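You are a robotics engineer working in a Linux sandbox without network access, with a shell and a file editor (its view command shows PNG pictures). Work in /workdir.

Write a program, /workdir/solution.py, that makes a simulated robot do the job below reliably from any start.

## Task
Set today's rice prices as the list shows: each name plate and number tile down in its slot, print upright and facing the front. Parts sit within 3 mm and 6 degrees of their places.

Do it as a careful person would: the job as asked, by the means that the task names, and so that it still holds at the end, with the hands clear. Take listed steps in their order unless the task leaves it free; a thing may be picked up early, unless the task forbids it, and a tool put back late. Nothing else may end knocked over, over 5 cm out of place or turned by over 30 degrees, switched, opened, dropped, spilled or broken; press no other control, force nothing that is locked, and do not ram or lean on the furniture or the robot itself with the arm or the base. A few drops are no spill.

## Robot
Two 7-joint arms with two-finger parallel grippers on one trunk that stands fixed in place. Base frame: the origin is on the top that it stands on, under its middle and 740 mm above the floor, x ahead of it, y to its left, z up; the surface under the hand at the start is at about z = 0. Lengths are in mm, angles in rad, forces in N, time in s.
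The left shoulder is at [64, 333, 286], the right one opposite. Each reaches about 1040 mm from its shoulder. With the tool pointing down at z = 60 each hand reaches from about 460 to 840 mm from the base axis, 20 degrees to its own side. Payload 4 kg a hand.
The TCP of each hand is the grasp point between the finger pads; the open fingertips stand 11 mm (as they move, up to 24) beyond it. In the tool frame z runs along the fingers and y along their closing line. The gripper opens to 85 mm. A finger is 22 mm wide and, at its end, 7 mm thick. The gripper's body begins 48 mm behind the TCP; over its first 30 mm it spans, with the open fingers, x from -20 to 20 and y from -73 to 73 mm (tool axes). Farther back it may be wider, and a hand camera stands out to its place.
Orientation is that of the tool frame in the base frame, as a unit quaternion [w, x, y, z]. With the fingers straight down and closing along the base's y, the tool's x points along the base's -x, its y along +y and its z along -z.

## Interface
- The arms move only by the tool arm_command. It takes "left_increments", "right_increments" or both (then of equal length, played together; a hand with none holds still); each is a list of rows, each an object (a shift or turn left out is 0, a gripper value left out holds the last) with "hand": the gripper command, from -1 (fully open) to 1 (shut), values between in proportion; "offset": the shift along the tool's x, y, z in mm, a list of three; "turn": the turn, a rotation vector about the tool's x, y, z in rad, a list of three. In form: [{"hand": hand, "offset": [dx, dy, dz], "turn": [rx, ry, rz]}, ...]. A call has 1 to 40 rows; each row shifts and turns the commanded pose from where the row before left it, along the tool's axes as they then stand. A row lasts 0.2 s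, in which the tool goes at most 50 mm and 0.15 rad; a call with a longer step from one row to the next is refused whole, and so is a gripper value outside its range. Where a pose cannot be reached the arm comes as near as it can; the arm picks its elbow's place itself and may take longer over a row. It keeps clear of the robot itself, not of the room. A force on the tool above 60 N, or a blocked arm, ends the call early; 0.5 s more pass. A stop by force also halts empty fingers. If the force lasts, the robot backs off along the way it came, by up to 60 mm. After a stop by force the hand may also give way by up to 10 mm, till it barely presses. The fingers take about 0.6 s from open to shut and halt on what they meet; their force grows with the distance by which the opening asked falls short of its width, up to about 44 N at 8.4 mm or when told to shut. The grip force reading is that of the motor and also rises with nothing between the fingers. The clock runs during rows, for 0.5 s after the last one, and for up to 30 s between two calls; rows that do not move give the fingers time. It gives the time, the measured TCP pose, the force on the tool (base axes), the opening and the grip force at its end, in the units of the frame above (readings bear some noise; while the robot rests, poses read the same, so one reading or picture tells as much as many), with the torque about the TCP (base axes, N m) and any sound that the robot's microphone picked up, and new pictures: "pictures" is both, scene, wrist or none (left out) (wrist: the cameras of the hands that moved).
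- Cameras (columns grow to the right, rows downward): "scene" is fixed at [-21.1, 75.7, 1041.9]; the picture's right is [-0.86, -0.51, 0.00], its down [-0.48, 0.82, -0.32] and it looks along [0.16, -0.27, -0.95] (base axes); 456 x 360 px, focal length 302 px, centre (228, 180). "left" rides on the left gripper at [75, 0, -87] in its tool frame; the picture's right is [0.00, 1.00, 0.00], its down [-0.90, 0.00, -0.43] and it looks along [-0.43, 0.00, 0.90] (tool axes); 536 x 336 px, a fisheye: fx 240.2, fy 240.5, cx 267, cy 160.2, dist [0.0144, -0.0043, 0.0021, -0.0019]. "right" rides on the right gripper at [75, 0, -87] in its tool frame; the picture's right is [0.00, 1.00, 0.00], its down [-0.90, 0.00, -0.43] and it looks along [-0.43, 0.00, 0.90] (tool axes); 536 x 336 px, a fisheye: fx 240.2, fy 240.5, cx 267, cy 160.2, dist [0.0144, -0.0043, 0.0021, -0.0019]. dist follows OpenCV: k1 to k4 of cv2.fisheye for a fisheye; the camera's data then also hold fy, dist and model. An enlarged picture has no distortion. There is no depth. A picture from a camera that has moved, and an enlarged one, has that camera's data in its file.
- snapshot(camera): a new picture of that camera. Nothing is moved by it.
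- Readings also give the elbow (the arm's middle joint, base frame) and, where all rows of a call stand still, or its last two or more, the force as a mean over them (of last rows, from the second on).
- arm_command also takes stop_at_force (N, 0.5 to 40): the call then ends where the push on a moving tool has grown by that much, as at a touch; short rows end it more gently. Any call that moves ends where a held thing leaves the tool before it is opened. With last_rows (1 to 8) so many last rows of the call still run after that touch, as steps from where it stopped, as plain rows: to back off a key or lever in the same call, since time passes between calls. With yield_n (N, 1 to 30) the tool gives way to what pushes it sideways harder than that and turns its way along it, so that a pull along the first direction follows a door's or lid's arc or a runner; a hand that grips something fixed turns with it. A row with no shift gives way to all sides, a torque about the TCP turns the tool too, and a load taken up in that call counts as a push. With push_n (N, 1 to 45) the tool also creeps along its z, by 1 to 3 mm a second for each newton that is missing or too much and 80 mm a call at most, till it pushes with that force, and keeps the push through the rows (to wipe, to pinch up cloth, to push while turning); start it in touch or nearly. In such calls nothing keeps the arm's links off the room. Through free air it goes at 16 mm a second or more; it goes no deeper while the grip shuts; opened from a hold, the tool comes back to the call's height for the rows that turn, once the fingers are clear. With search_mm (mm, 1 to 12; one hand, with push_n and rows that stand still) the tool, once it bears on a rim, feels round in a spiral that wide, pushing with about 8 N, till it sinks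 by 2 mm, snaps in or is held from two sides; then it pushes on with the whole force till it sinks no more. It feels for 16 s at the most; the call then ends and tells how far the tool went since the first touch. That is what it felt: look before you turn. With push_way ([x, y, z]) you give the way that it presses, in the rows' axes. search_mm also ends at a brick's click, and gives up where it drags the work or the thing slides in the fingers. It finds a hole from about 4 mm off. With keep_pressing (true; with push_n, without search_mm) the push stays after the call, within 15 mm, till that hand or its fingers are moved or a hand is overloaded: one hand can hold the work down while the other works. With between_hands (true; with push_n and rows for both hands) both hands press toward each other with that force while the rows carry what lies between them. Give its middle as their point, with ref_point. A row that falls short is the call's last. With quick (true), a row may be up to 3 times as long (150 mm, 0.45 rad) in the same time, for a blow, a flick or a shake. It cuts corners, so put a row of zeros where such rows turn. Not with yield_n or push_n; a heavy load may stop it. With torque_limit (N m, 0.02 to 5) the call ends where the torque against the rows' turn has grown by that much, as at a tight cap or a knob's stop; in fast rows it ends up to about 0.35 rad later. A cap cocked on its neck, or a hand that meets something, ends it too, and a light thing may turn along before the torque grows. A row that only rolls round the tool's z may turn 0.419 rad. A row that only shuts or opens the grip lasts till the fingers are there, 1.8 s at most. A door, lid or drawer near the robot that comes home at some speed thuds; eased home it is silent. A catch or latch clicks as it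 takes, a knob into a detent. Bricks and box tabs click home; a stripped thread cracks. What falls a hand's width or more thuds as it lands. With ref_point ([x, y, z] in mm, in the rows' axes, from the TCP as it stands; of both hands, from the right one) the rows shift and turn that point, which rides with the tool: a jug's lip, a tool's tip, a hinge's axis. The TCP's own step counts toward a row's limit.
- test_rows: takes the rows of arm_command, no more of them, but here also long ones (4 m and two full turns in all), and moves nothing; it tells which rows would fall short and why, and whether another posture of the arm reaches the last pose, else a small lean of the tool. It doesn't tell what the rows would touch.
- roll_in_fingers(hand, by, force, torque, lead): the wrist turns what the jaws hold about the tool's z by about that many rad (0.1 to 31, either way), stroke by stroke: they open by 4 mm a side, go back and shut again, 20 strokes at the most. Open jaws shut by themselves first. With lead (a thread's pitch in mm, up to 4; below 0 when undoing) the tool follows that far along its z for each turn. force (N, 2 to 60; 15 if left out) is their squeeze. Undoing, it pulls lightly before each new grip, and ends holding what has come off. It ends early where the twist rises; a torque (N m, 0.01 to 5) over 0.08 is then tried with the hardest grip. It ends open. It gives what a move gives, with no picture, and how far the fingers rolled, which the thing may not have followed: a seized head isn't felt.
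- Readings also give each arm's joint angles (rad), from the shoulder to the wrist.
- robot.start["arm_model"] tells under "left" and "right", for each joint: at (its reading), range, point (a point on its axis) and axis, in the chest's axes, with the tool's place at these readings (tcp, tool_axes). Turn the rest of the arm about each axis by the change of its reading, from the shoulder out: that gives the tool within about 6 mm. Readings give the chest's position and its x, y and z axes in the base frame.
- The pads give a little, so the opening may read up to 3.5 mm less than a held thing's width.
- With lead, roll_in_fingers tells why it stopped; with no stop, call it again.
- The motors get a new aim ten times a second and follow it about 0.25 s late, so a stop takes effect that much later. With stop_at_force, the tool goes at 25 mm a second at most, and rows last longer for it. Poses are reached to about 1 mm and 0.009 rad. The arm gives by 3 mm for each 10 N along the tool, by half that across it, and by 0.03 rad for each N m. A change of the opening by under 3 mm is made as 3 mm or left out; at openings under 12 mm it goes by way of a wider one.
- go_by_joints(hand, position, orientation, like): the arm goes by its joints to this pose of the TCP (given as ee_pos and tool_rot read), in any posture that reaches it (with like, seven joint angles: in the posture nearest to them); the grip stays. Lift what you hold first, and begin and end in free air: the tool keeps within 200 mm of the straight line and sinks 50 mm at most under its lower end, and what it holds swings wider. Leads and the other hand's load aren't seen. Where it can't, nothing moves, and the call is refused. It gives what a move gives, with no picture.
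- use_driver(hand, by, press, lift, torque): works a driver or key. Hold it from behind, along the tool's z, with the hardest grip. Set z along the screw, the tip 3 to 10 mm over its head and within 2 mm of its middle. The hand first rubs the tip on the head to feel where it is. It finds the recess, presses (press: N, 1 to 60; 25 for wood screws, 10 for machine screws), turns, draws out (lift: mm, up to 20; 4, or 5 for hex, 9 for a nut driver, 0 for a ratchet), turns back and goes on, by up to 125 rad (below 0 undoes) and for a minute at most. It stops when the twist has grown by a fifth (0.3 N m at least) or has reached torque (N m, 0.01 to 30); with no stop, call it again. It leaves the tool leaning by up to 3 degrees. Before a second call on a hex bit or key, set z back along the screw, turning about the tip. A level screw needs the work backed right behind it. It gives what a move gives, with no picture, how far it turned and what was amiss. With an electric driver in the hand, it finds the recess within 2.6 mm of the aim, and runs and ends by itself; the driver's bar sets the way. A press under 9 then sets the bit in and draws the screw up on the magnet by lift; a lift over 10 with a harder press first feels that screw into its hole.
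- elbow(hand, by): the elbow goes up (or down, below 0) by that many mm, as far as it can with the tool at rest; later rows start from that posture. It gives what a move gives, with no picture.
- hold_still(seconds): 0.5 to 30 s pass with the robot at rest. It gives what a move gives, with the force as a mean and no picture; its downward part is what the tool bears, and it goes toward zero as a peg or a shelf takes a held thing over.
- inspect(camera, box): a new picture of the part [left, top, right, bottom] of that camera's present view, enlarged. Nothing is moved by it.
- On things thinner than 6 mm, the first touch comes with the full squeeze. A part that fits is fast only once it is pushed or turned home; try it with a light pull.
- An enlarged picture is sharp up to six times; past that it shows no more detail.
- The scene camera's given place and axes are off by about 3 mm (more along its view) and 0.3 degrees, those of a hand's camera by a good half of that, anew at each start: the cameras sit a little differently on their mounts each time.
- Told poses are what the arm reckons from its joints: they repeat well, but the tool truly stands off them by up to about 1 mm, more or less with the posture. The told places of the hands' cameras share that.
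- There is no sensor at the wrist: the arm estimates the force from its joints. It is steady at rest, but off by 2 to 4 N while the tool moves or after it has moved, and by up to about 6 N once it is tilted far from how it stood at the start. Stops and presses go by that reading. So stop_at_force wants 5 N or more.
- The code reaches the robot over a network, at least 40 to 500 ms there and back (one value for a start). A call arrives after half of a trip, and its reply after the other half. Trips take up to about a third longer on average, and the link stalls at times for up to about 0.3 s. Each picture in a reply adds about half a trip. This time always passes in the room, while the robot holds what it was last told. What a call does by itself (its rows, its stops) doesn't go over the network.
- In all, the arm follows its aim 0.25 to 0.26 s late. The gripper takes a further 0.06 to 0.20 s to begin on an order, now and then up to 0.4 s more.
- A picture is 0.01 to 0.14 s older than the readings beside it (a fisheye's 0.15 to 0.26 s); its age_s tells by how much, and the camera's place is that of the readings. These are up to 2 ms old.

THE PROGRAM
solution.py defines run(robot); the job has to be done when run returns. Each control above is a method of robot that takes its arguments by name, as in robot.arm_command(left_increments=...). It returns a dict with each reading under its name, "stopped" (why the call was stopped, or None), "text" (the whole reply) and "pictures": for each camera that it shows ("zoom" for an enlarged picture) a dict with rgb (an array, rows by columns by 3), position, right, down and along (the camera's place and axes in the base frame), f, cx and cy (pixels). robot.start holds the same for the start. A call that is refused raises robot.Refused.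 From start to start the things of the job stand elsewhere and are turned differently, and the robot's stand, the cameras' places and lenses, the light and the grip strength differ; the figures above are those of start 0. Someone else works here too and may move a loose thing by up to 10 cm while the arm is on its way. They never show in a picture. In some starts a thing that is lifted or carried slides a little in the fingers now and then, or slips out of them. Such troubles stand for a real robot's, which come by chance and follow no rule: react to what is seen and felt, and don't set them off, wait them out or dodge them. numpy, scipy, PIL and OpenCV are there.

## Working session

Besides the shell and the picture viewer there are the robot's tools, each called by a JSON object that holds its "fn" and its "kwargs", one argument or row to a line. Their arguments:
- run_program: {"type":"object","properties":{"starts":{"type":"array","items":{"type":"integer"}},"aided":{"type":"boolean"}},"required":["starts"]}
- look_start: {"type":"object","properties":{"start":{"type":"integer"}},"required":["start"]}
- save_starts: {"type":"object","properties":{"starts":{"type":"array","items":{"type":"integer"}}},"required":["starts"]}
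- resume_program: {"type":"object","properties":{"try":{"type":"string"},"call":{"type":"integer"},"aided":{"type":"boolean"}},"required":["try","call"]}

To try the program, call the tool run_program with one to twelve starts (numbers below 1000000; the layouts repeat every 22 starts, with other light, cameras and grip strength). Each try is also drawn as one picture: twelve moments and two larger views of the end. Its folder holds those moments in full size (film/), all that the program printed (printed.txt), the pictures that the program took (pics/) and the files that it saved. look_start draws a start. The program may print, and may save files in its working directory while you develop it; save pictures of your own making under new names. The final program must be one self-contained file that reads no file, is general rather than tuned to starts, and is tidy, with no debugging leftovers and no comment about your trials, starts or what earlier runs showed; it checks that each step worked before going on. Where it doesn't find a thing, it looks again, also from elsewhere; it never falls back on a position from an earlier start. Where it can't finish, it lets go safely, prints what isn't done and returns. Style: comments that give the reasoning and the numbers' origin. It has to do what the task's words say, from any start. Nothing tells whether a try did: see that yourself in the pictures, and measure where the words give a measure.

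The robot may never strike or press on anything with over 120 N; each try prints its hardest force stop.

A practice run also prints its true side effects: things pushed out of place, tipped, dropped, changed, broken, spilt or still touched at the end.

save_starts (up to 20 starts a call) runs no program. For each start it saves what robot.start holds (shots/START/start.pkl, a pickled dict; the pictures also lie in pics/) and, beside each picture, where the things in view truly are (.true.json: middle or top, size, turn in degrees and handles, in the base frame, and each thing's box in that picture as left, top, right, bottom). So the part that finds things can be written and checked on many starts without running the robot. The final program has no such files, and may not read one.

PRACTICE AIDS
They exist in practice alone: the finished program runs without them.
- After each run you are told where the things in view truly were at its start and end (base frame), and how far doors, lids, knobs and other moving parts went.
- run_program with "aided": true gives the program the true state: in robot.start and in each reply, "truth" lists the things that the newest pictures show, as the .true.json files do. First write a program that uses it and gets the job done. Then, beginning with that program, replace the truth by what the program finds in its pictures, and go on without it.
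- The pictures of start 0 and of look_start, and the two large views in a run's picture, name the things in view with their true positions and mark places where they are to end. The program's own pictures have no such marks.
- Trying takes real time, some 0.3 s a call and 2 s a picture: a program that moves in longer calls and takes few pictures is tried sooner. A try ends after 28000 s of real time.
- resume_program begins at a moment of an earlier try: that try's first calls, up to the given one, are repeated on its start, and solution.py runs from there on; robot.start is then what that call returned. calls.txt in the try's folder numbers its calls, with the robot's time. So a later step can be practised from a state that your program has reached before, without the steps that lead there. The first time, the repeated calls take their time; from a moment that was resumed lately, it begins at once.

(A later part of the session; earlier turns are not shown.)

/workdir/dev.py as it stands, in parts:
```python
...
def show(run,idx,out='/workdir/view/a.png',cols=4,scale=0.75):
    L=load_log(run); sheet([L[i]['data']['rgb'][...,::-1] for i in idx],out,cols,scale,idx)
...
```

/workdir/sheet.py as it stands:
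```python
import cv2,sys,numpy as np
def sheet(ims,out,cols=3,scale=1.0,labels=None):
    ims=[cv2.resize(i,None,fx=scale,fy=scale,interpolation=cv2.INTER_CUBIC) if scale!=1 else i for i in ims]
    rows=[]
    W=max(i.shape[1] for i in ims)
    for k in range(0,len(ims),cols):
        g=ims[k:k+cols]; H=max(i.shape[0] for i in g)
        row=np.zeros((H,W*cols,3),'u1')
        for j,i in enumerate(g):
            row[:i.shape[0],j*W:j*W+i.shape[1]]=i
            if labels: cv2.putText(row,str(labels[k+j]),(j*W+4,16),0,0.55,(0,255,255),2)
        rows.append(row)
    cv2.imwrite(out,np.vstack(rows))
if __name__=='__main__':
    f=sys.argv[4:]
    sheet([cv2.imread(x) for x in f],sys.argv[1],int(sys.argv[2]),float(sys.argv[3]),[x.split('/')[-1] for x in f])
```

```bash
cd /workdir; awk '/TEST drop tile from seat 3/,/2506s/' runs/022_start34/out.txt | grep -v "measure\|  top \|insert True\|put (\|^tile\|  fit\|look_at\|SEARCH" | cut -c1-210 | head -150
```

```text
[590s c262 p47] TEST drop tile from seat 3 at [194.89 216.34 153.72] part 1.00
[591s c263 p47]    CALL arm_command: it slipped out of the fingers
[591s c263 p47] TROUBLE tile from seat 3: it slipped out of the fingers
[630s c282 p53]   best_pose near [175.  163.7  53. ] n 3: 0.46 at [175.94 145.62  56.85] up [-0.36  0.79  0.5 ] | true number six tile [0.3 0.1 0.3] tilt 120/60
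[662s c295 p56]   best_pose near [210.  310.7  60. ] n 3: 0.20 at [203.14 275.51  54.54] up [-1.    0.06  0.02] | true brown rice plate [-18.9   2.9  20.8] tilt 0/89
[662s c295 p56] LOCATED None against [ 0. 36. 28. 36.] | true number six tile [ 0.3 -0.1 -0.3] tilt 120/120
[662s c295 p56] --- take tile from seat 3 left cost 15.0 grip at [-25. -19.   0.] way [0.71 0.71 0.  ] closing [0. 0. 1.]
[688s c300 p57]   feel short 0.3 [ 0.  -0.   0.3] [ 0.1  0.  -0.5] f [-1.7, 2.9, 5.1] None
[692s c302 p57]   feel short 0.8 [-0.   0.7 -0.4] [-0.2 -0.1  0.3] f [-1.8, 1.8, 4.5] None
[695s c304 p57] HAND OVER
[720s c314 p59]   gauged True ('left', 'right') [-6.6 -1.   0. ] [ 0.   0.  -1.2] against [ 0. 36. 28. 36.] | true number six tile [ 5.6  1.1 -1. ] tilt 41/40
[720s c314 p59] TROUBLE tile from seat 3: it has slid in the fingers
[720s c314 p59] HAND OVER
[720s c314 p59] TROUBLE tile from seat 3: the hands find no place to meet
[720s c314 p59] HAND OVER
[720s c314 p59] TROUBLE tile from seat 3: the hands find no place to meet
[720s c314 p59] HAND OVER
[720s c314 p59] TROUBLE tile from seat 3: the hands find no place to meet
[720s c314 p59] PUT DOWN
[720s c314 p59] LAY DOWN
[774s c323 p59]   feel short 66.9 [ -0.1   0.4 -66.9] [-0.9  0.  -0.2] f [-1.4, -0.4, 1.7] stopped in row 3 (left hand): the force on the tool changed by as much as was asked; the commanded pose now lies on the
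[778s c325 p59] --- take tile from seat 1 right cost 3.5 grip at [-7.  0. 20.] way [ 0.17  0.   -0.98] closing [0. 1. 0.]
[800s c334 p60]   feel short 0.5 [-0.3 -0.1 -0.4] [-0.3 -0.2  0.3] f [0.8, 1.0, 0.4] None
[804s c336 p60]   feel short 0.6 [-0.3  0.3  0.4] [0.  0.2 0.2] f [0.3, 0.9, 0.0] None
[816s c345 p61]   feel short 2.9 [ 0.1  0.1 -2.9] [0.1 0.3 0. ] f [-0.6, -0.9, 6.5] None
[819s c348 p62] --- take plate from seat 1 left cost 6.2 grip at [ 1.  0. 20.] way [-0.17  0.   -0.98] closing [0. 1. 0.]
[837s c356 p63]   feel short 0.8 [-0.7  0.4 -0.2] [0.1 0.2 0.1] f [-0.4, -1.2, 2.5] None
[842s c360 p63]   feel short 1.0 [-1.  -0.   0.3] [0.2 0.1 0.1] f [-2.0, -0.5, 2.7] None
[854s c367 p64]   feel short 3.0 [ 0.4  0.1 -3. ] [-0.2 -0.1 -0.1] f [-0.9, 0.1, 4.0] stopped in row 8 (left hand): the force on the tool changed by as much as was asked; the commanded pose now lies on the row'
[858s c370 p65] --- take tile from seat 7 right cost 1.3 grip at [ 0.  0. 20.] way [ 0.  0. -1.] closing [0. 1. 0.]
[871s c377 p66]   feel short 0.5 [-0.3  0.4 -0.2] [ 0.  -0.2 -0. ] f [-0.5, 1.1, 0.9] None
[875s c379 p66]   feel short 0.2 [ 0.  -0.1 -0.2] [0.2 0.  0. ] f [-0.9, 0.5, 0.8] None
[886s c386 p67]   feel short 11.0 [  0.3  -0.  -11. ] [ 0.   0.2 -0.1] f [-1.2, 0.1, -0.7] stopped in row 8 (right hand): the force on the tool changed by as much as was asked; the commanded pose now lies on th
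[887s c387 p67]   feel short 2.7 [ 0.5  0.4 -2.6] [ 0.2 -0.1 -0.1] f [0.2, 0.0, 5.2] None
[890s c390 p68] --- take tile from seat 8 right cost 0.6 grip at [ 0.  0. 20.] way [ 0.  0. -1.] closing [0. 1. 0.]
[898s c394 p69]   feel short 0.3 [-0.2 -0.1  0.2] [-0.1 -0.2  0.1] f [0.8, 1.6, -0.7] None
[901s c396 p69]   feel short 0.1 [-0.1  0.1  0.1] [-0.  -0.  -0.4] f [-0.8, 0.5, 0.9] None
[912s c403 p70]   feel short 3.2 [ 0.3 -0.1 -3.2] [0.  0.2 0.3] f [0.5, 1.5, 6.5] None
[915s c406 p71] --- take plate from seat 3 left cost 2.9 grip at [ 0.  0. 20.] way [ 0.  0. -1.] closing [0. 1. 0.]
[930s c413 p72]   feel short 1.0 [ 0.7 -0.3 -0.7] [ 0.3 -0.1  0.4] f [-0.8, -2.6, 0.2] None
[936s c417 p72]   feel short 0.5 [-0.2  0.5 -0.1] [ 0.3 -0.1  0. ] f [-1.5, -1.7, 0.3] None
[948s c424 p73]   feel short 3.0 [-0.1  0.2 -3. ] [ 0.2 -0.   0.2] f [-1.3, -2.0, 1.5] stopped in row 8 (left hand): the force on the tool changed by as much as was asked; the commanded pose now lies on the row
[951s c427 p74] --- take tile from seat 9 left cost 0.9 grip at [ 1. -0. 20.] way [-0.17  0.   -0.98] closing [-0. -1.  0.]
[961s c431 p75]   feel short 0.7 [0.3 0.5 0.5] [ 0.2 -0.3 -0.1] f [-1.0, -0.4, 2.5] None
[967s c435 p75]   feel short 1.0 [-0.2 -0.2  1. ] [-0.  -0.2 -0.1] f [0.4, -1.0, 2.6] None
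[980s c444 p76]   feel short 2.6 [-0.7  0.1 -2.5] [ 0.3 -0.  -0.1] f [-1.3, -1.8, 1.9] stopped in row 8 (left hand): the force on the tool changed by as much as was asked; the commanded pose now lies on the row
[983s c447 p77] --- take tile from seat 5 left cost 0.8 grip at [ 1. -0. 20.] way [-0.17  0.   -0.98] closing [-0. -1.  0.]
[990s c451 p78]   feel short 0.7 [-0.4 -0.6  0.1] [-0.  -0.2 -0.1] f [-0.6, -1.1, 1.1] None
[993s c453 p78]   feel short 1.0 [ 0.8 -0.2 -0.6] [-0.   0.3  0.2] f [-0.9, -0.5, 2.9] None
[998s c456 p78] TEST drop tile from seat 5 at [269.65  88.1  188.35] part 0.79
[999s c457 p78]    CALL arm_command: it slipped out of the fingers
   reply arm_command None ['heard: thud']
[999s c457 p78] TROUBLE tile from seat 5: it slipped out of the fingers
[1044s c478 p84]   best_pose near [266.   51.7  18. ] n 3: 0.56 at [265.35  58.36  19.78] up [-1.    0.01  0.01] | true number eight tile [-0.2 -0.7 -0.3] tilt 90/90
[1044s c478 p84] LOCATED None against [ 0. 36. 14. 36.] | true number eight tile [ 0.2  0.7 -0.3] tilt 90/90
[1044s c478 p84] --- take tile from seat 5 left cost 11.7 grip at [28. -0. -1.] way [-0.98  0.    0.17] closing [ 0. -1.  0.]
[1084s c486 p85]   feel short 0.9 [-0.8 -0.1 -0.1] [ 0.2 -0.2 -0.1] f [-0.3, -1.9, 2.1] None
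[1089s c490 p85]   feel short 0.8 [ 0.  -0.6  0.5] [-0.1  0.1 -0.2] f [-1.5, -2.0, 2.2] None
[1092s c492 p85] HAND OVER
[1124s c502 p87]   gauged True ('left', 'right') [11.2 -0.  -6.9] [ -0.  -20.3   0. ] against [ 0. 36. 14. 36.] | true number eight tile [-8.8  0.1  8.2] tilt 58/78
[1124s c502 p87] TROUBLE tile from seat 5: it has slid in the fingers
[1124s c502 p87] HAND OVER
[1124s c502 p87] TROUBLE tile from seat 5: the hands find no place to meet
[1124s c502 p87] HAND OVER
[1124s c502 p87] TROUBLE tile from seat 5: the hands find no place to meet
[1124s c502 p87] HAND OVER
[1124s c502 p87] TROUBLE tile from seat 5: the hands find no place to meet
[1124s c502 p87] PUT DOWN
[1124s c502 p87] LAY DOWN
[1181s c510 p87]   feel short 54.1 [ -0.4   0.4 -54.1] [-0. -0. -0.] f [-0.2, -0.2, 0.2] stopped in row 6 (left hand): the force on the tool changed by as much as was asked; the commanded pose now lies on the r
[1184s c512 p87] check
[1246s c536 p94]   best_pose near [ 392.  -186.3    4. ] n 3: 0.25 at [ 404.35 -198.73    4.39] up [-0.04  1.    0.03] | true number six tile [-0.4 -0.4  0.1] tilt 90/88
[1264s c545 p97]   best_pose near [ 350.  -144.3  123. ] n 3: 0.40 at [ 404.07 -198.74    4.15] up [-0.01  1.   -0.  ] | true number six tile [-0.2 -0.1  0.2] tilt 90/90
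[1285s c554 p100]   best_pose near [378.  -74.3  74. ] n 3: 0.39 at [ 404.24 -198.5     3.58] up [ 0.01 -1.    0.03] | true number six tile [-0.4 -0.4 -0.4] tilt 90/88
[1285s c554 p100] LOCATED None against [ 7. 47. 35. 47.] | true number six tile [ 0.2 -0.5  0.2] tilt 90/90
[1285s c554 p100] --- take tile from seat 3 left cost 11.7 grip at [  0. -20.   0.] way [0. 1. 0.] closing [1. 0. 0.]
[1334s c563 p101]   feel short 3.5 [ 0.9  0.4 -3.3] [-0.   0.2  0.2] f [-1.4, -0.7, 5.6] None
[1335s c564 p101] TROUBLE tile from seat 3: the fingers met something on their way to it
[1361s c578 p104]   best_pose near [ 404.07 -198.74    3.5 ] n 3: 0.33 at [ 404.88 -200.98    3.74] up [-0.03  1.   -0.  ] | true number six tile [-0.1  0.3 -2.2] tilt 90/90
[1402s c596 p110]   best_pose near [ 371.  -158.3   74. ] n 3: 0.38 at [ 404.57 -198.13    3.4 ] up [-0.02 -1.   -0.02] | true number six tile [-0.9 -0.6 -0.6] tilt 90/91
[1426s c605 p113]   best_pose near [ 350.  -207.3   39. ] n 3: 0.38 at [ 404.04 -198.88    3.46] up [-0.01  1.   -0.04] | true number six tile [ 0.1  0.5 -0.1] tilt 90/92
[1451s c614 p116]   best_pose near [364.  -67.3  81. ] n 3: 0.14 at [ 402.32 -184.7    16.47] up [ 0.37 -0.26  0.89] | true number six tile [-4.5 17.1 -7.2] tilt 90/27
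[1451s c614 p116] LOCATED None against [11. 43. 31. 43.] | true number six tile [ 0.9 -0.5  0.6] tilt 90/90
[1451s c614 p116] --- take tile from seat 3 right cost 11.7 grip at [  0. -20.   0.] way [0. 1. 0.] closing [-1.  0. -0.]
[1490s c619 p117]   feel short 2.6 [ 0.   0.3 -2.6] [0.2 0.  0.3] f [1.5, 1.8, 5.1] None
[1496s c623 p117]   feel short 2.1 [ 0.5  1.2 -1.6] [ 0.1 -0.1 -0.5] f [1.7, 2.5, 4.5] None
[1504s c625 p117] TROUBLE tile from seat 3: the fingers missed it
[1532s c638 p120]   best_pose near [ 404.57 -198.13    3.5 ] n 3: 0.44 at [ 400.33 -199.67    3.36] up [-0.02  1.    0.01] | true number six tile [0.5 0.6 0.6] tilt 90/89
[1576s c656 p126]   best_pose near [ 364.  -165.3   60. ] n 3: 0.45 at [ 400.5  -199.88    3.56] up [-0.  1.  0.] | true number six tile [-0.4  0.4 -0.3] tilt 90/90
[1576s c656 p126] LOCATED None against [ 0. 54. 42. 54.] | true number six tile [-0.4 -0.5  0.3] tilt 90/90
[1576s c656 p126] --- take tile from seat 3 right cost 11.7 grip at [  0. -17.   0.] way [0. 1. 0.] closing [0. 0. 1.]
[1617s c661 p127]   feel short 1.5 [ 0.2 -0.3 -1.4] [-0.3 -0.4  0.2] f [0.9, 1.6, 3.4] None
[1621s c665 p127]   feel short 40.1 [  0.6  -1.  -40. ] [-1.1  0.2 -0.1] f [0.7, 1.7, -1.1] stopped in row 3 (right hand): the force on the tool changed by as much as was asked; the commanded pose now lies on t
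[1622s c666 p127] TROUBLE tile from seat 3: the fingers met something on their way to it
[1653s c682 p130]   best_pose near [ 400.5  -199.88    3.5 ] n 3: 0.36 at [ 400.62 -200.3     2.83] up [0.01 1.   0.  ] | true number six tile [ 0.5  1.2 -0.1] tilt 90/90
[1698s c702 p136]   best_pose near [ 364.  -165.3   60. ] n 3: 0.44 at [ 400.43 -199.79    3.95] up [-0.02  1.   -0.02] | true number six tile [0.5 0.1 0.4] tilt 90/91
[1698s c702 p136] LOCATED None against [ 0. 54. 42. 54.] | true number six tile [-0.5 -0.5  0.4] tilt 90/90
[1698s c702 p136] --- take tile from seat 3 right cost 11.9 grip at [  0. -17.   0.] way [0. 1. 0.] closing [ 0.  0. -1.]
[1740s c708 p137]   feel short 1.7 [-0.4  0.7 -1.5] [ 0.2 -0.2 -0.2] f [0.5, 0.3, 1.2] None
[1744s c712 p137]   feel short 40.6 [ -1.1   1.2 -40.5] [1.  0.4 0.1] f [-0.1, 0.5, -1.4] stopped in row 3 (right hand): the force on the tool changed by as much as was asked; the commanded pose now lies on the
[1745s c713 p137] TROUBLE tile from seat 3: the fingers met something on their way to it
[1784s c733 p143]   best_pose near [ 364.  -221.3   11. ] n 3: 0.24 at [ 361.41 -225.65    8.21] up [-0.03  0.99 -0.12] | true number eight tile [ 0.2 -0.3 -0.6] tilt 96/97
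[1811s c743 p146]   best_pose near [ 322.  -172.3  123. ] n 3: 0.56 at [ 361.03 -225.3     8.02] up [0.03 0.99 0.1 ] | true number eight tile [-0.5 -0.1  1.1] tilt 96/84
[1811s c743 p146] LOCATED None against [ 0. 54.  0. 54.] | true number eight tile [-0.5 -0.1  1.1] tilt 96/84
[1811s c743 p146] --- take tile from seat 5 left cost 11.8 grip at [ 0. 20. -0.] way [ 0. -1.  0.] closing [1. 0. 0.]
[1852s c752 p147]   feel short 43.7 [ -2.9  -5.1 -43.3] [ 1.6 -0.3 -0.1] f [-0.7, -1.3, 1.5] stopped in row 5 (left hand): the force on the tool changed by as much as was asked; the commanded pose now lies on t
[1853s c753 p147] TROUBLE tile from seat 5: the fingers met something on their way to it
[1874s c767 p150]   best_pose near [ 361.03 -225.3     8.02] n 3: 0.50 at [ 361.37 -227.55    6.3 ] up [ 0.02 -1.   -0.09] | true number eight tile [ 1.7 -1.6 -0.4] tilt 96/95
[1874s c767 p150] LOCATED None against [ 0. 54.  0. 54.] | true number eight tile [-1.7  1.6 -0.4] tilt 96/95
[1874s c767 p150] --- take tile from seat 5 left cost 11.8 grip at [ 0. 20. -0.] way [ 0. -1.  0.] closing [1. 0. 0.]
[1914s c776 p151]   feel short 43.3 [  3.4   6.5 -42.7] [-1.8  0.8 -0.1] f [-0.5, 0.7, 2.2] stopped in row 5 (left hand): the force on the tool changed by as much as was asked; the commanded pose now lies on th
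[1915s c777 p151] TROUBLE tile from seat 5: the fingers met something on their way to it
[1940s c791 p154]   best_pose near [ 361.37 -227.55    6.3 ] n 3: 0.26 at [ 360.15 -224.86   17.99] up [-0.69 -0.63 -0.34] | true number eight tile [6.9 7.4 1.5] tilt 96/110
[2011s c816 p160]   best_pose near [ 343.  -179.3  123. ] n 3: 0.55 at [ 362.19 -228.17    9.19] up [0.19 0.98 0.08] | true number eight tile [ 1.8 -1.5 -0.8] tilt 96/85
[2011s c816 p160] LOCATED None against [ 0. 54.  0. 54.] | true number eight tile [ 1.8 -1.5 -0.8] tilt 96/85
[2011s c816 p160] --- take tile from seat 5 right cost 12.6 grip at [ 0. 22.  6.] way [-0.   -0.97 -0.26] closing [-1.  0.  0.]
[2045s c823 p161] TROUBLE tile from seat 5: it was not where it had been
[2074s c838 p164]   best_pose near [ 362.19 -228.17    9.19] n 3: 0.46 at [ 360.37 -228.35    8.23] up [0.07 0.99 0.09] | true number eight tile [ 2.6 -0.5  1. ] tilt 96/85
[2122s c858 p170]   best_pose near [ 322.  -172.3  123. ] n 3: 0.62 at [ 360.97 -225.13    8.58] up [0.04 0.99 0.11] | true number eight tile [-0.6 -0.7  1.1] tilt 96/84
[2122s c858 p170] LOCATED None against [ 0. 54.  0. 54.] | true number eight tile [-0.6 -0.7  1.1] tilt 96/84
[2122s c858 p170] --- take tile from seat 5 left cost 12.1 grip at [ 0. 20. 14.] way [ 0. -1.  0.] closing [1. 0. 0.]
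[2168s c867 p171]   feel short 42.7 [ -2.5  -3.5 -42.5] [ 1.1 -0.4  0.1] f [-0.9, 0.4, 1.8] stopped in row 4 (left hand): the force on the tool changed by as much as was asked; the commanded pose now lies on th
[2169s c868 p171] TROUBLE tile from seat 5: the fingers met something on their way to it
[2169s c868 p171] check
   reply go_by_joints None ['stops so far: 1, the hardest at 60 N']
   reply go_by_joints None ['stops so far: 1, the hardest at 60 N']
   reply arm_command None ['stops so far: 1, the hardest at 60 N']
   reply go_by_joints None ['stops so far: 1, the hardest at 60 N']
   reply go_by_joints None ['stops so far: 1, the hardest at 60 N']
   reply go_by_joints None ['stops so far: 1, the hardest at 60 N']
   reply go_by_joints None ['stops so far: 1, the hardest at 60 N']
   reply go_by_joints None ['stops so far: 1, the hardest at 60 N']
   reply hold_still None ['stops so far: 1, the hardest at 60 N']
   reply go_by_joints None ['stops so far: 1, the hardest at 60 N']
   reply hold_still None ['stops so far: 1, the hardest at 60 N']
   reply go_by_joints None ['stops so far: 1, the hardest at 60 N']
   reply go_by_joints None ['stops so far: 1, the hardest at 60 N']
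   reply go_by_joints None ['stops so far: 1, the hardest at 60 N']
   reply go_by_joints None ['stops so far: 1, the hardest at 60 N']
   reply go_by_joints None ['stops so far: 1, the hardest at 60 N']
   reply hold_still None ['stops so far: 1, the hardest at 60 N']
   reply go_by_joints None ['stops so far: 1, the hardest at 60 N']
   reply go_by_joints None ['stops so far: 1, the hardest at 60 N']
   reply go_by_joints None ['stops so far: 1, the hardest at 60 N']
   reply hold_still None ['stops so far: 1, the hardest at 60 N']
[2260s c912 p177]   best_pose near [ 400.43 -199.79    3.5 ] n 3: 0.47 at [ 400.94 -201.39    3.6 ] up [-0.03  1.    0.01] | true number six tile [ 0.5  0.4 -1.3] tilt 90/89
   reply go_by_joints None ['stops so far: 1, the hardest at 60 N']
   reply go_by_joints None ['stops so far: 1, the hardest at 60 N']
   reply go_by_joints None ['stops so far: 1, the hardest at 60 N']
   reply hold_still None ['stops so far: 1, the hardest at 60 N']
```

```bash
cd /workdir && python3 -c "
from dev import *
show('022_start34',[0,2,58,59,86,87,97,101,127,147,174,175],cols=4,scale=.7)"; awk '/2169s c868 p171. check/,/2260s/' runs/022_start34/out.txt | grep -v "stops so far\|  fit" | cut -c1-330 | head; sed -n 884,893p runs/022_start34/calls.txt | cut -c1-400
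```

```text
[2169s c868 p171] check
[2176s c872 p172] SEARCH from [ 400.43 -199.79    3.5 ]
[2213s c890 p174] TROUBLE tile from seat 3: the left arm was stopped (left hand): the force on the tool passed its limit at 60 N (the readings are from after the stop); the commanded pose is now the measured one
tile from seat 3: the left arm was stopped (left hand): the force on the tool passed its limit at 60 N (the readings are from after the stop); the commanded pose is now the measured one
[2213s c890 p174] SEARCH from [ 400.43 -199.79    3.5 ]
[2260s c912 p177]   best_pose near [ 400.43 -199.79    3.5 ] n 3: 0.47 at [ 400.94 -201.39    3.6 ] up [-0.03  1.    0.01] | true number six tile [ 0.5  0.4 -1.3] tilt 90/89
884 2205.9 s go_by_joints
885 2207.6 s go_by_joints
886 2208.7 s go_by_joints
887 2211.1 s go_by_joints
888 2212.9 s go_by_joints
889 2213.9 s arm_command
890 2215.4 s go_by_joints
891 2217.7 s go_by_joints
892 2219.2 s go_by_joints
893 2221.3 s go_by_joints
```

View /workdir/view/a.png

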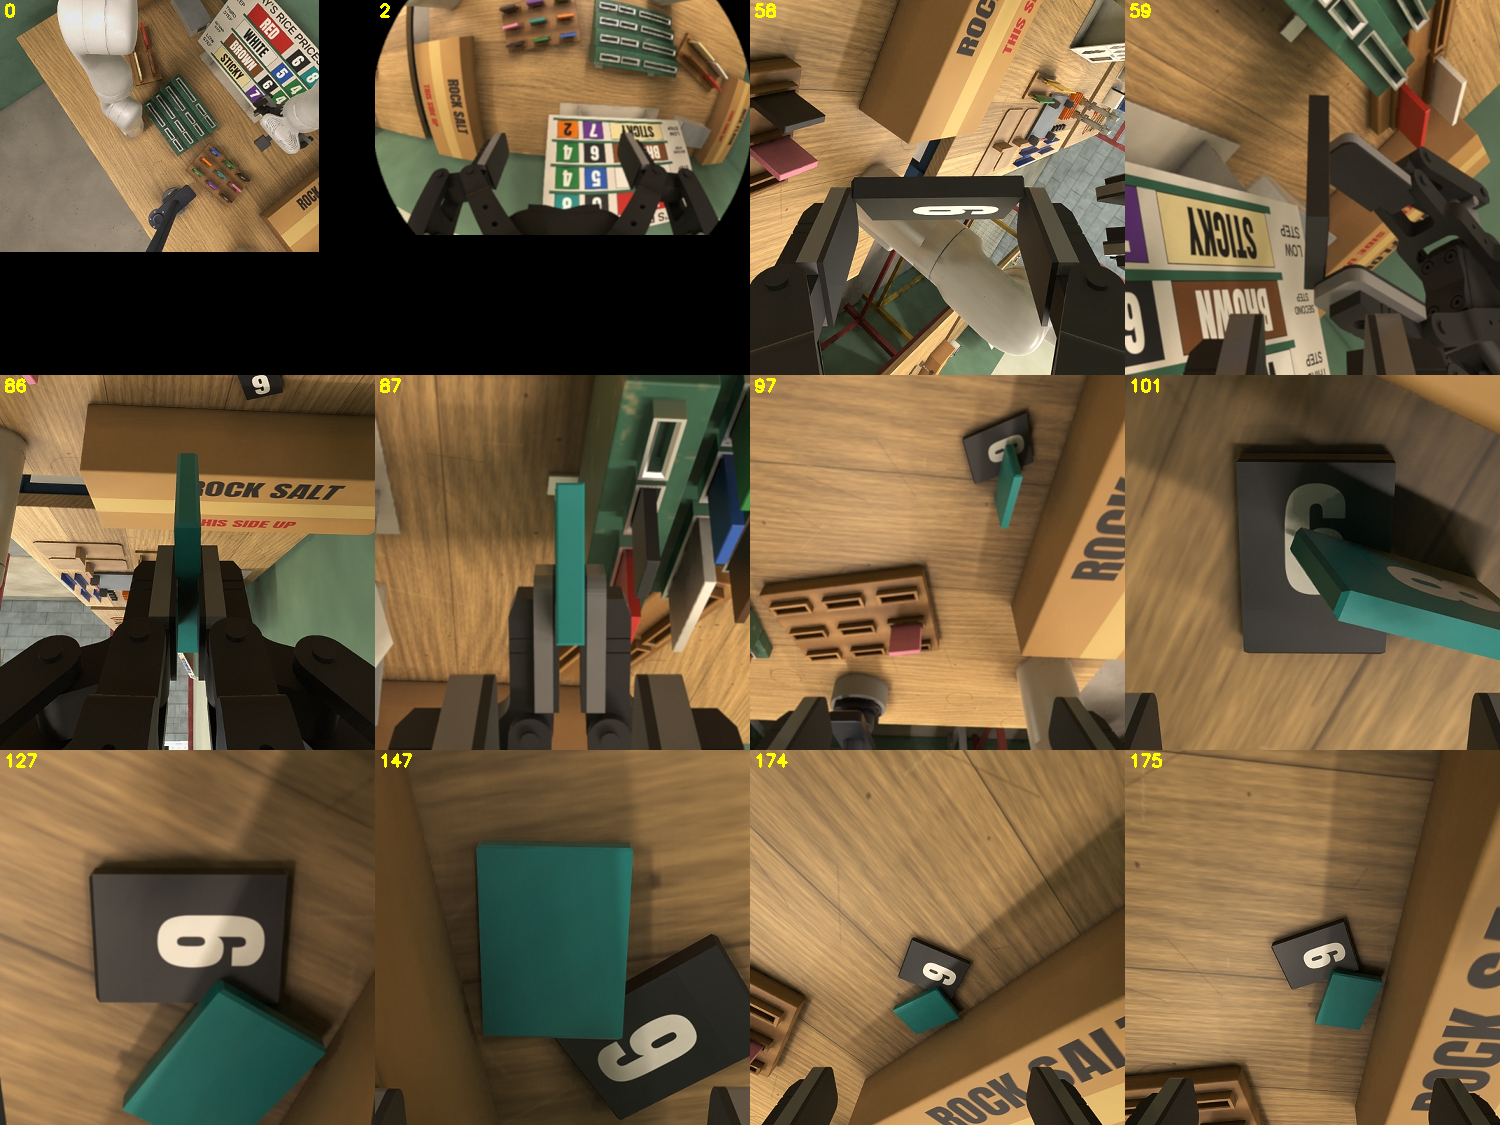

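```bash
cd /workdir && awk '/TEST drop tile from seat 4/,0' runs/022_start37/out.txt | grep -v "measure\|  top \|insert True\|^tile\|^plate\|  fit\|look_at\|SEARCH\|feel short [0-3]\.\|CALL" | cut -c1-190 | head -100
```

```text
[223s c101 p18] TEST drop tile from seat 4 at [ 275.22 -478.7   155.12] part 0.17
   reply arm_command None ['heard: thud']
[224s c102 p18] TROUBLE tile from seat 4: it slipped out of the fingers
[285s c124 p24]   best_pose near [ 238.   -531.07   39.  ] n 3: 0.80 at [ 229.98 -553.97   30.22] up [-0.33  0.94  0.02] | true number two tile [ 0.  -0.2 -0. ] tilt 90/89
[285s c124 p24] LOCATED None against [ 0. 37. 28. 37.] | true number two tile [0.  0.2 0. ] tilt 90/91
[285s c124 p24] --- take tile from seat 3 right cost 1.9 grip at [ 1.  0. 20.] way [-0.17  0.   -0.98] closing [0. 1. 0.]
[360s c142 p27] TEST drop tile from seat 3 at [ 291.02 -483.69  158.72] part 0.39
   reply arm_command None ['heard: thud']
[362s c143 p27] TROUBLE tile from seat 3: it slipped out of the fingers
[412s c162 p33]   best_pose near [ 266.   -468.09   53.  ] n 3: 0.56 at [ 264.65 -474.23   41.97] up [-0.   -0.7  -0.71] | true number six tile [0.4 0.1 1.2] tilt 45/135
[424s c165 p34] LOCATED None against [ 0. 54.  0. 54.] | true number six tile [-0.4 -0.1  1.2] tilt 45/135
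[424s c165 p34] --- take tile from seat 3 right cost 18.9 grip at [  0.  19. -15.] way [ 0.   -0.93  0.37] closing [-1.  0.  0.]
[471s c174 p35] SHOW
[490s c182 p36]   gauged True ['left'] [ 0.  -3.  -0.1] [  -0.  -179.9    5.8] against [ 0. 72. 14. 72.] | true number six tile [ 0.   3.  -1.4] tilt 11/14
[490s c182 p36] HAND OVER
[522s c190 p36] TROUBLE tile from seat 3: it slipped out of the fingers
[572s c212 p42]   best_pose near [483.    56.91  11.  ] n 3: 0.59 at [479.9   75.58   3.54] up [ 0.02  1.   -0.02] | true number six tile [-0.3  0.5  0.5] tilt 90/91
[572s c212 p42] LOCATED None against [ 0. 54. 42. 54.] | true number six tile [-0.3 -0.5 -0.5] tilt 90/90
[572s c212 p42] --- take tile from seat 3 right cost 11.7 grip at [  0. -20.   0.] way [0. 1. 0.] closing [1. 0. 0.]
[606s c222 p43] HAND OVER
[618s c224 p43] TROUBLE tile from seat 3: it slipped out of the fingers
[618s c224 p43] TROUBLE tile from seat 4: the tile from seat 3 is in its way
[672s c245 p49]   best_pose near [385.   -13.09  11.  ] n 3: 0.62 at [373.4    2.79   3.34] up [-0.01  1.    0.01] | true number six tile [-0.5  0.6  0.8] tilt 90/89
[672s c245 p49] LOCATED None against [ 0. 54. 42. 54.] | true number six tile [-0.5 -0.5 -0.8] tilt 90/90
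[672s c245 p49] --- take tile from seat 3 right cost 11.7 grip at [  0. -20.   0.] way [0. 1. 0.] closing [1. 0. 0.]
[719s c258 p50] HAND OVER
[747s c269 p52]   gauged True ('left', 'right') [ 0.   1.2 -0.7] [1.5 0.  0. ] against [ 0. 54. 42. 54.] | true number six tile [-0.  -1.2  0.7] tilt 45/44
[763s c275 p52] put ('board', 10) left
[785s c289 p54] TEST fake plate by [  7.94 -34.44  -0.  ]
[785s c289 p54] --- take plate from seat 4 left cost 3.3 grip at [-36.   0.  20.] way [ 0.  0. -1.] closing [0. 1. 0.]
[807s c299 p57] TROUBLE plate from seat 4: the plate holder was not where it had been
[807s c299 p57] --- take plate from seat 4 left cost 0.9 grip at [ 0.  0. 20.] way [ 0.  0. -1.] closing [0. 1. 0.]
[826s c309 p58] put ('board', 3) left
[840s c318 p60] TEST fake tile by [ 68.27 -52.13  -0.  ]
[840s c318 p60] --- take tile from seat 9 right cost 5.6 grip at [-1.  0. 20.] way [ 0.17  0.   -0.98] closing [0. 1. 0.]
[862s c329 p63] TROUBLE tile from seat 9: the tile holder was not where it had been
[862s c329 p63] --- take tile from seat 9 right cost 4.1 grip at [-2.  0. 20.] way [ 0.34  0.   -0.94] closing [0. 1. 0.]
[894s c343 p66] put ('board', 4) right
[909s c352 p68] --- take tile from seat 8 right cost 5.8 grip at [-3.  0. 19.] way [ 0.5  -0.   -0.87] closing [-0. -1.  0.]
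[953s c371 p71] put ('board', 5) right
[966s c379 p72]   feel short 6.3 [ 2.2  0.2 -5.9] [-0.1 -0.2 -0.1] f [-1.1, -0.5, 3.9] stopped in row 8 (right hand): the force on the tool changed by as much as was asked; the commanded pos
[969s c382 p73] --- take plate from seat 1 right cost 0.9 grip at [-1.  0. 20.] way [ 0.17  0.   -0.98] closing [0. 1. 0.]
[995s c394 p74] TEST drop plate from seat 1 at [242.03   5.06 153.29] part 0.40
   reply arm_command None ['heard: thud']
[996s c395 p74] TROUBLE plate from seat 1: it slipped out of the fingers
[1055s c416 p80]   best_pose near [259.   -40.53  74.  ] n 3: 0.88 at [263.78   0.16   3.45] up [0.01 1.   0.  ] | true white rice plate [-1.1  0.6  0.5] tilt 90/90
[1055s c416 p80] LOCATED None against [ 0. 54. 42. 54.] | true white rice plate [ 1.1 -0.5  0.5] tilt 90/90
[1055s c416 p80] --- take plate from seat 1 right cost 12.0 grip at [  0. -17.   0.] way [0. 1. 0.] closing [0. 0. 1.]
[1096s c428 p81] HAND OVER
[1125s c441 p83]   gauged True ('left', 'right') [ 0.7 -0.1  0. ] [ 0.  0. -1.] against [ 0. 54. 42. 54.] | true white rice plate [1.1 0.2 0.1] tilt 70/70
[1142s c447 p83] put ('board', 6) left
[1189s c466 p85] --- take tile from seat 7 right cost 5.9 grip at [-2.  0. 36.] way [ 0.34 -0.   -0.94] closing [-0. -1.  0.]
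[1229s c479 p86] put ('board', 7) right
[1245s c490 p88] --- take tile from seat 1 left cost 5.3 grip at [ 3. -0. 19.] way [ 0.5  -0.   -0.87] closing [-0. -1.  0.]
[1280s c504 p91] TROUBLE tile from seat 1: it was not where it had been
[1316s c520 p94]   best_pose near [ 261.22 -444.69   48.13] n 3: 0.54 at [ 257.29 -442.11   48.11] up [ 0.   -0.21  0.98] | true number four tile [-0.1  0.3 -0. ] tilt 12/12
[1328s c524 p95] LOCATED None against [ 0. 54.  0. 54.] | true number four tile [ 0.1 -0.3 -0. ] tilt 12/12
[1328s c524 p95] --- take tile from seat 1 left cost 8.9 grip at [-8.  0. 20.] way [ 0.34 -0.   -0.94] closing [-0. -1.  0.]
[1371s c538 p96] SHOW
[1392s c547 p97]   gauged True ['right'] [ 0.1  0.  -0. ] [-0.   0.1 -0. ] against [ 0. 54.  7. 54.] | true number four tile [-0.2 -0.4 -0.1] tilt 53/53
[1423s c553 p97] TEST drop tile from seat 1 at [339.48 -51.61 243.39] part 0.22
   reply arm_command None ['heard: thud']
[1425s c554 p97] TROUBLE tile from seat 1: it slipped out of the fingers
[1475s c573 p103]   best_pose near [301.  -40.4   4. ] n 3: 0.57 at [323.12 -36.62   3.86] up [0.   1.   0.02] | true number four tile [-0.2  0.1 -0.4] tilt 90/89
[1475s c573 p103] LOCATED None against [ 0. 54. 35. 54.] | true number four tile [ 0.2 -0.5 -0.4] tilt 90/90
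[1475s c573 p103] --- take tile from seat 1 left cost 11.7 grip at [  0. -20.   0.] way [0. 1. 0.] closing [1. 0. 0.]
[1522s c583 p104] HAND OVER
[1563s c595 p106]   gauged True ('left', 'right') [ 0.  -0.4 -0.4] [1.3 0.  0. ] against [ 0. 54. 35. 54.] | true number four tile [0.  0.2 0.4] tilt 45/44
[1580s c602 p106] put ('board', 8) right
[1611s c615 p108] --- take plate from seat 3 right cost 0.9 grip at [-1.  0. 20.] way [ 0.17  0.   -0.98] closing [0. 1. 0.]
[1630s c623 p109] put ('board', 9) right
[1645s c633 p111] --- take tile from seat 5 right cost 1.4 grip at [ 1.  0. 20.] way [-0.17  0.   -0.98] closing [0. 1. 0.]
[1653s c636 p112] TROUBLE tile from seat 5: it was not where it had been
[1674s c647 p115]   best_pose near [ 267.63 -530.4    47.66] n 3: 0.58 at [ 272.54 -532.45   47.99] up [0.01 0.21 0.98] | true number eight tile [-0.2 -0.7  0.2] tilt 12/12
[1674s c647 p115] LOCATED None against [ 0. 36. 16. 36.] | true number eight tile [0.2 0.7 0.2] tilt 12/12
[1674s c647 p115] --- take tile from seat 5 right cost 1.0 grip at [ 0.  0. 20.] way [ 0.  0. -1.] closing [-0. -1.  0.]
[1698s c656 p116] put ('board', 11) right
[1710s c664 p118] check
[1723s c669 p119] --- take tile from seat 2 right cost 7.9 grip at [-3.  0. 35.] way [ 0.5  -0.   -0.87] closing [-0. -1.  0.]
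[1775s c680 p120] put ('tile', 6) right
[1786s c686 p121]   feel short 6.9 [ 3.6 -0.7 -5.8] [-0.2 -0.6  0.3] f [0.0, -0.9, 3.4] stopped in row 8 (right hand): the force on the tool changed by as much as was asked; the commanded po
[1789s c689 p122] --- take tile from seat 9 left cost 5.0 grip at [-1.  0. 36.] way [ 0.17  0.   -0.98] closing [0. 1. 0.]
[1866s c705 p123] put ('board', 1) left
[1878s c714 p125] --- take tile from seat 9 left cost 4.4 grip at [-1.  0. 36.] way [ 0.17  0.   -0.98] closing [0. 1. 0.]
[1924s c724 p126] put ('board', 4) left
[1939s c734 p128] --- take tile from seat 9 left cost 4.4 grip at [-1.  0. 36.] way [ 0.17  0.   -0.98] closing [0. 1. 0.]
[1983s c743 p129] put ('board', 1) left
[1993s c750 p130]   feel short 7.5 [-1.2  0.1 -7.4] [-0.1 -0.1  0. ] f [1.6, 0.5, 2.3] stopped in row 8 (left hand): the force on the tool changed by as much as was asked; the commanded pose
[1996s c753 p131] --- take tile from seat 9 left cost 4.4 grip at [-1.  0. 36.] way [ 0.17  0.   -0.98] closing [0. 1. 0.]
[2041s c762 p132] put ('board', 4) left
[2048s c767 p133]   feel short 15.4 [ -2.8   0.4 -15.1] [ 0.2  0.2 -0. ] f [1.4, 0.8, 0.9] stopped in row 7 (left hand): the force on the tool changed by as much as was asked; the commanded 
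[2050s c768 p133]   feel short 15.0 [ -2.4  -0.4 -14.8] [-0.2  0.   0. ] f [0.9, 1.5, -0.7] stopped in row 3 (left hand): the force on the tool changed by as much as was asked; the commanded
[2056s c772 p134] --- take tile from seat 9 left cost 4.4 grip at [-1.  0. 36.] way [ 0.17  0.   -0.98] closing [0. 1. 0.]
[2099s c780 p135] put ('board', 1) left
[2109s c787 p136]   feel short 11.4 [ -2.3   0.1 -11.2] [ 0.3  0.  -0.1] f [2.2, 0.1, 1.0] stopped in row 8 (left hand): the force on the tool changed by as much as was asked; the commanded 
[2114s c791 p137] --- take tile from seat 9 left cost 4.4 grip at [-1.  0. 36.] way [ 0.17  0.   -0.98] closing [0. 1. 0.]
[2158s c799 p138] put ('board', 4) left
[2169s c807 p140] --- take tile from seat 9 left cost 4.4 grip at [-1.  0. 36.] way [ 0.17  0.   -0.98] closing [0. 1. 0.]
[2214s c816 p141] put ('board', 1) left
[2225s c824 p143] --- take tile from seat 9 left cost 4.4 grip at [-1.  0. 36.] way [ 0.17  0.   -0.98] closing [0. 1. 0.]
```

```bash
cd /workdir && python3 -c "
from dev import *
show('022_start37',[22,23,24,113,115,119],cols=3,scale=.9)"; grep -n "c182 \|c190 \|c22[2-4] " -A1 runs/022_start37/out.txt | cut -c1-250; sed -n 180,192p runs/022_start37/calls.txt;  sed -n 218,225p runs/022_start37/calls.txt; awk '/TEST drop tile from seat 9/,0' runs/022_start38/out.txt | grep -v "measure\|insert True\|^tile\|^plate\|  fit\|look_at\|SEARCH\|feel short [0-3]\.\|top 0.0" | cut -c1-210 | head -80
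```

```text
56:[490s c182 p36]   gauged True ['left'] [ 0.  -3.  -0.1] [  -0.  -179.9    5.8] against [ 0. 72. 14. 72.] | true number six tile [ 0.   3.  -1.4] tilt 11/14
57:[490s c182 p36] HAND OVER
58:[522s c190 p36]    CALL go_by_joints: it slipped out of the fingers
59:[522s c190 p36] TROUBLE tile from seat 3: it slipped out of the fingers
60-tile from seat 3: it slipped out of the fingers
61:[522s c190 p36] SEARCH from [347.66  28.16 215.23]
62-[572s c212 p42]   best_pose near [483.    56.91  11.  ] n 3: 0.59 at [479.9   75.58   3.54] up [ 0.02  1.   -0.02] | true number six tile [-0.3  0.5  0.5] tilt 90/91
--
69:[606s c222 p43] HAND OVER
70:[618s c224 p43]    CALL go_by_joints: it slipped out of the fingers
71:[618s c224 p43] TROUBLE tile from seat 3: it slipped out of the fingers
72-tile from seat 3: it slipped out of the fingers
73:[618s c224 p43] TROUBLE tile from seat 4: the tile from seat 3 is in its way
74-tile from seat 4: the tile from seat 3 is in its way
75:[618s c224 p43] SEARCH from [383.02  33.34 166.55]
76-[672s c245 p49]   best_pose near [385.   -13.09  11.  ] n 3: 0.62 at [373.4    2.79   3.34] up [-0.01  1.    0.01] | true number six tile [-0.5  0.6  0.8] tilt 90/89
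180 489.3 s go_by_joints
181 490.5 s hold_still
182 490.7 s inspect
183 497.9 s arm_command
184 503.2 s go_by_joints
185 506.7 s go_by_joints
186 510.0 s go_by_joints
187 513.6 s go_by_joints
188 514.8 s hold_still
189 518.2 s go_by_joints
190 520.3 s go_by_joints
191 522.0 s hold_still
192 523.8 s arm_command
218 595.2 s inspect
219 598.3 s arm_command
220 599.5 s arm_command
221 602.3 s arm_command
222 604.3 s arm_command
223 606.3 s arm_command
224 613.2 s arm_command
225 615.9 s go_by_joints
[275s c153 p35] TEST drop tile from seat 9 at [ 362.82 -549.46  128.42] part 0.00
[276s c154 p35]    CALL arm_command: it slipped out of the fingers
[276s c154 p35] TROUBLE tile from seat 9: it slipped out of the fingers
[312s c174 p41]   best_pose near [ 364.   -550.35   53.  ] n 3: 0.48 at [ 361.41 -555.26   47.17] up [-0.97 -0.01 -0.24] | true number six tile [ 0.8 -0.4  1.6] tilt 75/104
[312s c174 p41] LOCATED None against [ 0. 36.  7. 29.] | true number six tile [ 0.8  0.4 -1.6] tilt 75/76
[312s c174 p41] --- take tile from seat 9 right cost 8.4 grip at [-11.   0.  17.] way [ 0.87 -0.   -0.5 ] closing [-0. -1.  0.]
[344s c183 p42] put ('board', 7) right
[366s c191 p43]   feel short 20.1 [ 17.3   0.2 -10.2] [-0.   0.1  0.2] f [0.5, 2.4, 2.7] stopped in row 5 (right hand): the force on the tool changed by as much as was asked; the commanded pose now lies on the 
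[367s c192 p43]   feel short 20.1 [ 17.1   0.1 -10.6] [0.  0.1 0.1] f [0.4, 1.1, 2.6] stopped in row 3 (right hand): the force on the tool changed by as much as was asked; the commanded pose now lies on the row
[375s c193 p43]   insert False at [-1.46  6.17  8.1 ]
[377s c194 p43] TROUBLE tile from seat 9: it did not go into the socket
[377s c194 p43] SHOW
[396s c203 p44]   gauged True ['left'] [ 4.  -0.  -6.2] [-0. -5. -0.] against [ 0. 36.  7. 29.] | true number six tile [0.2 1.1 0.5] tilt 63/63
[396s c203 p44] put ('board', 7) right
[430s c216 p46] --- take tile from seat 9 left cost 1.0 grip at [ 0.  0. 20.] way [ 0.  0. -1.] closing [0. 1. 0.]
[467s c229 p47] put ('board', 4) left
[478s c238 p49] --- take tile from seat 1 left cost 1.9 grip at [-2.  0. 20.] way [ 0.34 -0.   -0.94] closing [-0. -1.  0.]
[512s c253 p52] TEST drop tile from seat 1 at [ 274.39 -278.31  153.99] part 0.91
[514s c254 p52]    CALL arm_command: it slipped out of the fingers
   reply arm_command None ['heard: thud']
[514s c254 p52] TROUBLE tile from seat 1: it slipped out of the fingers
[556s c276 p58]   best_pose near [ 308.   -423.28   46.  ] n 3: 0.45 at [ 330.95 -420.06   31.56] up [0.07 1.   0.04] | true number four tile [ 0.2  2.5 -1.8] tilt 90/88
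[594s c288 p61]   best_pose near [ 357.   -437.28   18.  ] n 3: 0.36 at [ 330.48 -420.82   33.25] up [ 0.04  1.   -0.07] | true number four tile [ 0.9  0.6 -1.5] tilt 90/94
[594s c288 p61] LOCATED None against [ 0. 54.  0. 54.] | true number four tile [ 0.2  2.5 -1.8] tilt 90/88
[594s c288 p61] --- take tile from seat 1 right cost 19.4 grip at [ 0. 21. 18.] way [ 0.   -1.   -0.09] closing [1. 0. 0.]
[637s c298 p62] SHOW
[653s c304 p63]   gauged True ['left'] [ 0.   0.6 -1.9] [-1.4  0.   0. ] against [ 0. 72. 14. 72.] | true number four tile [-0.3  1.8 -1.9] tilt 79/77
[653s c304 p63] HAND OVER
[676s c313 p65]   gauged True ('left', 'right') [ 0.   1.4 -0.7] [4.9 0.  0. ] against [ 0. 72. 14. 72.] | true number four tile [ 0.7 -0.4  0. ] tilt 44/44
[690s c319 p65] put ('board', 5) left
[699s c323 p65]    CALL go_by_joints: it slipped out of the fingers
[699s c323 p65] TROUBLE tile from seat 1: it slipped out of the fingers
[739s c343 p71]   best_pose near [455.    10.72   4.  ] n 3: 0.61 at [467.21  -1.06   2.98] up [0.02 1.   0.01] | true number four tile [-1.5  1.1  0.2] tilt 90/89
[739s c343 p71] LOCATED None against [ 0. 54. 42. 54.] | true number four tile [ 1.5 -0.5  0.1] tilt 90/90
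[739s c343 p71] --- take tile from seat 1 right cost 12.1 grip at [  0. -20. -14.] way [0. 1. 0.] closing [-1.  0. -0.]
[783s c356 p72] HAND OVER
[800s c360 p72]    CALL go_by_joints: it found no way there; nothing moved
[820s c370 p74]   gauged True ('left', 'right') [-0.   2.7  1.3] [-4.7  0.   0. ] against [ 0. 54. 42. 54.] | true number four tile [-2.  -0.5 -0.3] tilt 51/52
[834s c376 p74] put ('board', 5) left
[864s c392 p76] --- take plate from seat 1 right cost 1.3 grip at [ 0.  0. 20.] way [ 0.  0. -1.] closing [0. 1. 0.]
[910s c416 p79] TEST drop plate from seat 1 at [264.15 -10.82 160.18] part 0.51
[912s c417 p79]    CALL arm_command: it slipped out of the fingers
   reply arm_command None ['heard: thud']
[912s c417 p79] TROUBLE plate from seat 1: it slipped out of the fingers
[961s c441 p85]   best_pose near [315.   -17.28  67.  ] n 3: 0.85 at [326.07  29.82   3.66] up [ 0.02  1.   -0.03] | true white rice plate [ 0.6  0.3 -0.9] tilt 90/92
[961s c441 p85] LOCATED None against [ 0. 54. 42. 54.] | true white rice plate [-0.6 -0.5 -0.9] tilt 90/90
[961s c441 p85] --- take plate from seat 1 right cost 11.7 grip at [  0. -17.   0.] way [0. 1. 0.] closing [ 0.  0. -1.]
[1002s c455 p86] HAND OVER
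[1024s c465 p88]   gauged True ('left', 'right') [-0.7  1.6 -0. ] [-0.   0.   1.1] against [ 0. 54. 42. 54.] | true white rice plate [ 0.4 -1.  -1.1] tilt 65/65
[1041s c473 p88] put ('board', 6) left
[1061s c482 p89]   feel short 4.3 [-2.6 -0.  -3.5] [-0.  -1.  -0.1] f [-3.1, 6.0, 8.4] None
[1066s c486 p90] --- take tile from seat 7 right cost 1.6 grip at [-1.  0. 20.] way [ 0.17 -0.   -0.98] closing [-0. -1.  0.]
[1108s c505 p93] put ('board', 7) right
[1121s c516 p95] --- take tile from seat 8 right cost 1.4 grip at [-1.  0. 20.] way [ 0.17 -0.   -0.98] closing [-0. -1.  0.]
[1137s c525 p96] put ('board', 8) right
[1149s c535 p98] --- take plate from seat 3 right cost 0.6 grip at [ 0.  0. 20.] way [ 0.  0. -1.] closing [0. 1. 0.]
[1171s c544 p99] TEST drop plate from seat 3 at [340.3  -61.83 185.19] part 0.72
[1172s c545 p99]    CALL arm_command: it slipped out of the fingers
   reply arm_command None ['heard: thud']
[1172s c545 p99] TROUBLE plate from seat 3: it slipped out of the fingers
[1216s c566 p105]   best_pose near [343.     2.78  67.  ] n 3: 0.63 at [351.78  47.47   3.1 ] up [0.01 1.   0.03] | true red rice plate [-0.3  0.9 -0.8] tilt 90/88
[1216s c566 p105] LOCATED None against [ 0. 54. 42. 54.] | true red rice plate [-0.3 -0.5  0.8] tilt 90/90
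[1216s c566 p105] --- take plate from seat 3 right cost 11.7 grip at [  0. -17.   0.] way [0. 1. 0.] closing [0. 0. 1.]
[1251s c578 p106]    CALL arm_command: it slipped out of the fingers
[1252s c579 p106] TROUBLE plate from seat 3: it slipped out of the fingers
[1295s c602 p112]   best_pose near [350.    16.78  25.  ] n 3: 0.60 at [331.9   50.22   4.3 ] up [-0.    1.    0.01] | true red rice plate [ 0.6 -0.3  0.5] tilt 90/90
[1295s c602 p112] LOCATED None against [ 0. 54. 42. 54.] | true red rice plate [ 0.6 -0.5 -0.5] tilt 90/90
[1295s c602 p112] --- take plate from seat 3 right cost 11.7 grip at [  0. -17.   0.] way [0. 1. 0.] closing [0. 0. 1.]
[1324s c612 p113] HAND OVER
[1330s c615 p113]    CALL go_by_joints: it found no way there; nothing moved
[1330s c616 p113]    CALL go_by_joints: it found no way there; nothing moved
[1350s c627 p115]   gauged True ('left', 'right') [0.2 0.9 0. ] [0.  0.  0.7] against [ 0. 54. 42. 54.] | true red rice plate [-0.7 -0.8 -1.6] tilt 70/70
[1365s c633 p115] put ('board', 9) left
[1395s c645 p116]   feel short 5.1 [-4.7 -0.  -2. ] [ 0.1 -0.7  0.1] f [-2.6, 0.7, 6.9] None
[1400s c648 p117]   top 0.26 | true red rice plate [-0.3 -0.6 -0.1] tilt 0/0
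[1400s c648 p117] TROUBLE plate from seat 3: it does not stand in the socket
[1430s c663 p120]   best_pose near [ 356.64 -139.31  122.12] n 3: 0.73 at [ 355.96 -139.57  121.78] up [ 0. -0.  1.] | true red rice plate [-0.6  0.1  0.2] tilt 0/0
[1430s c663 p120] LOCATED ('board', 9) against [ 0. 36. 10. 32.] | true red rice plate [-0.3 -0.6 -0.1] tilt 0/0
[1430s c663 p120] --- take tile from seat 3 right cost 1.1 grip at [ 1. -0. 20.] way [-0.17  0.   -0.98] closing [-0. -1.  0.]
[1459s c672 p121] put ('board', 10) right
```

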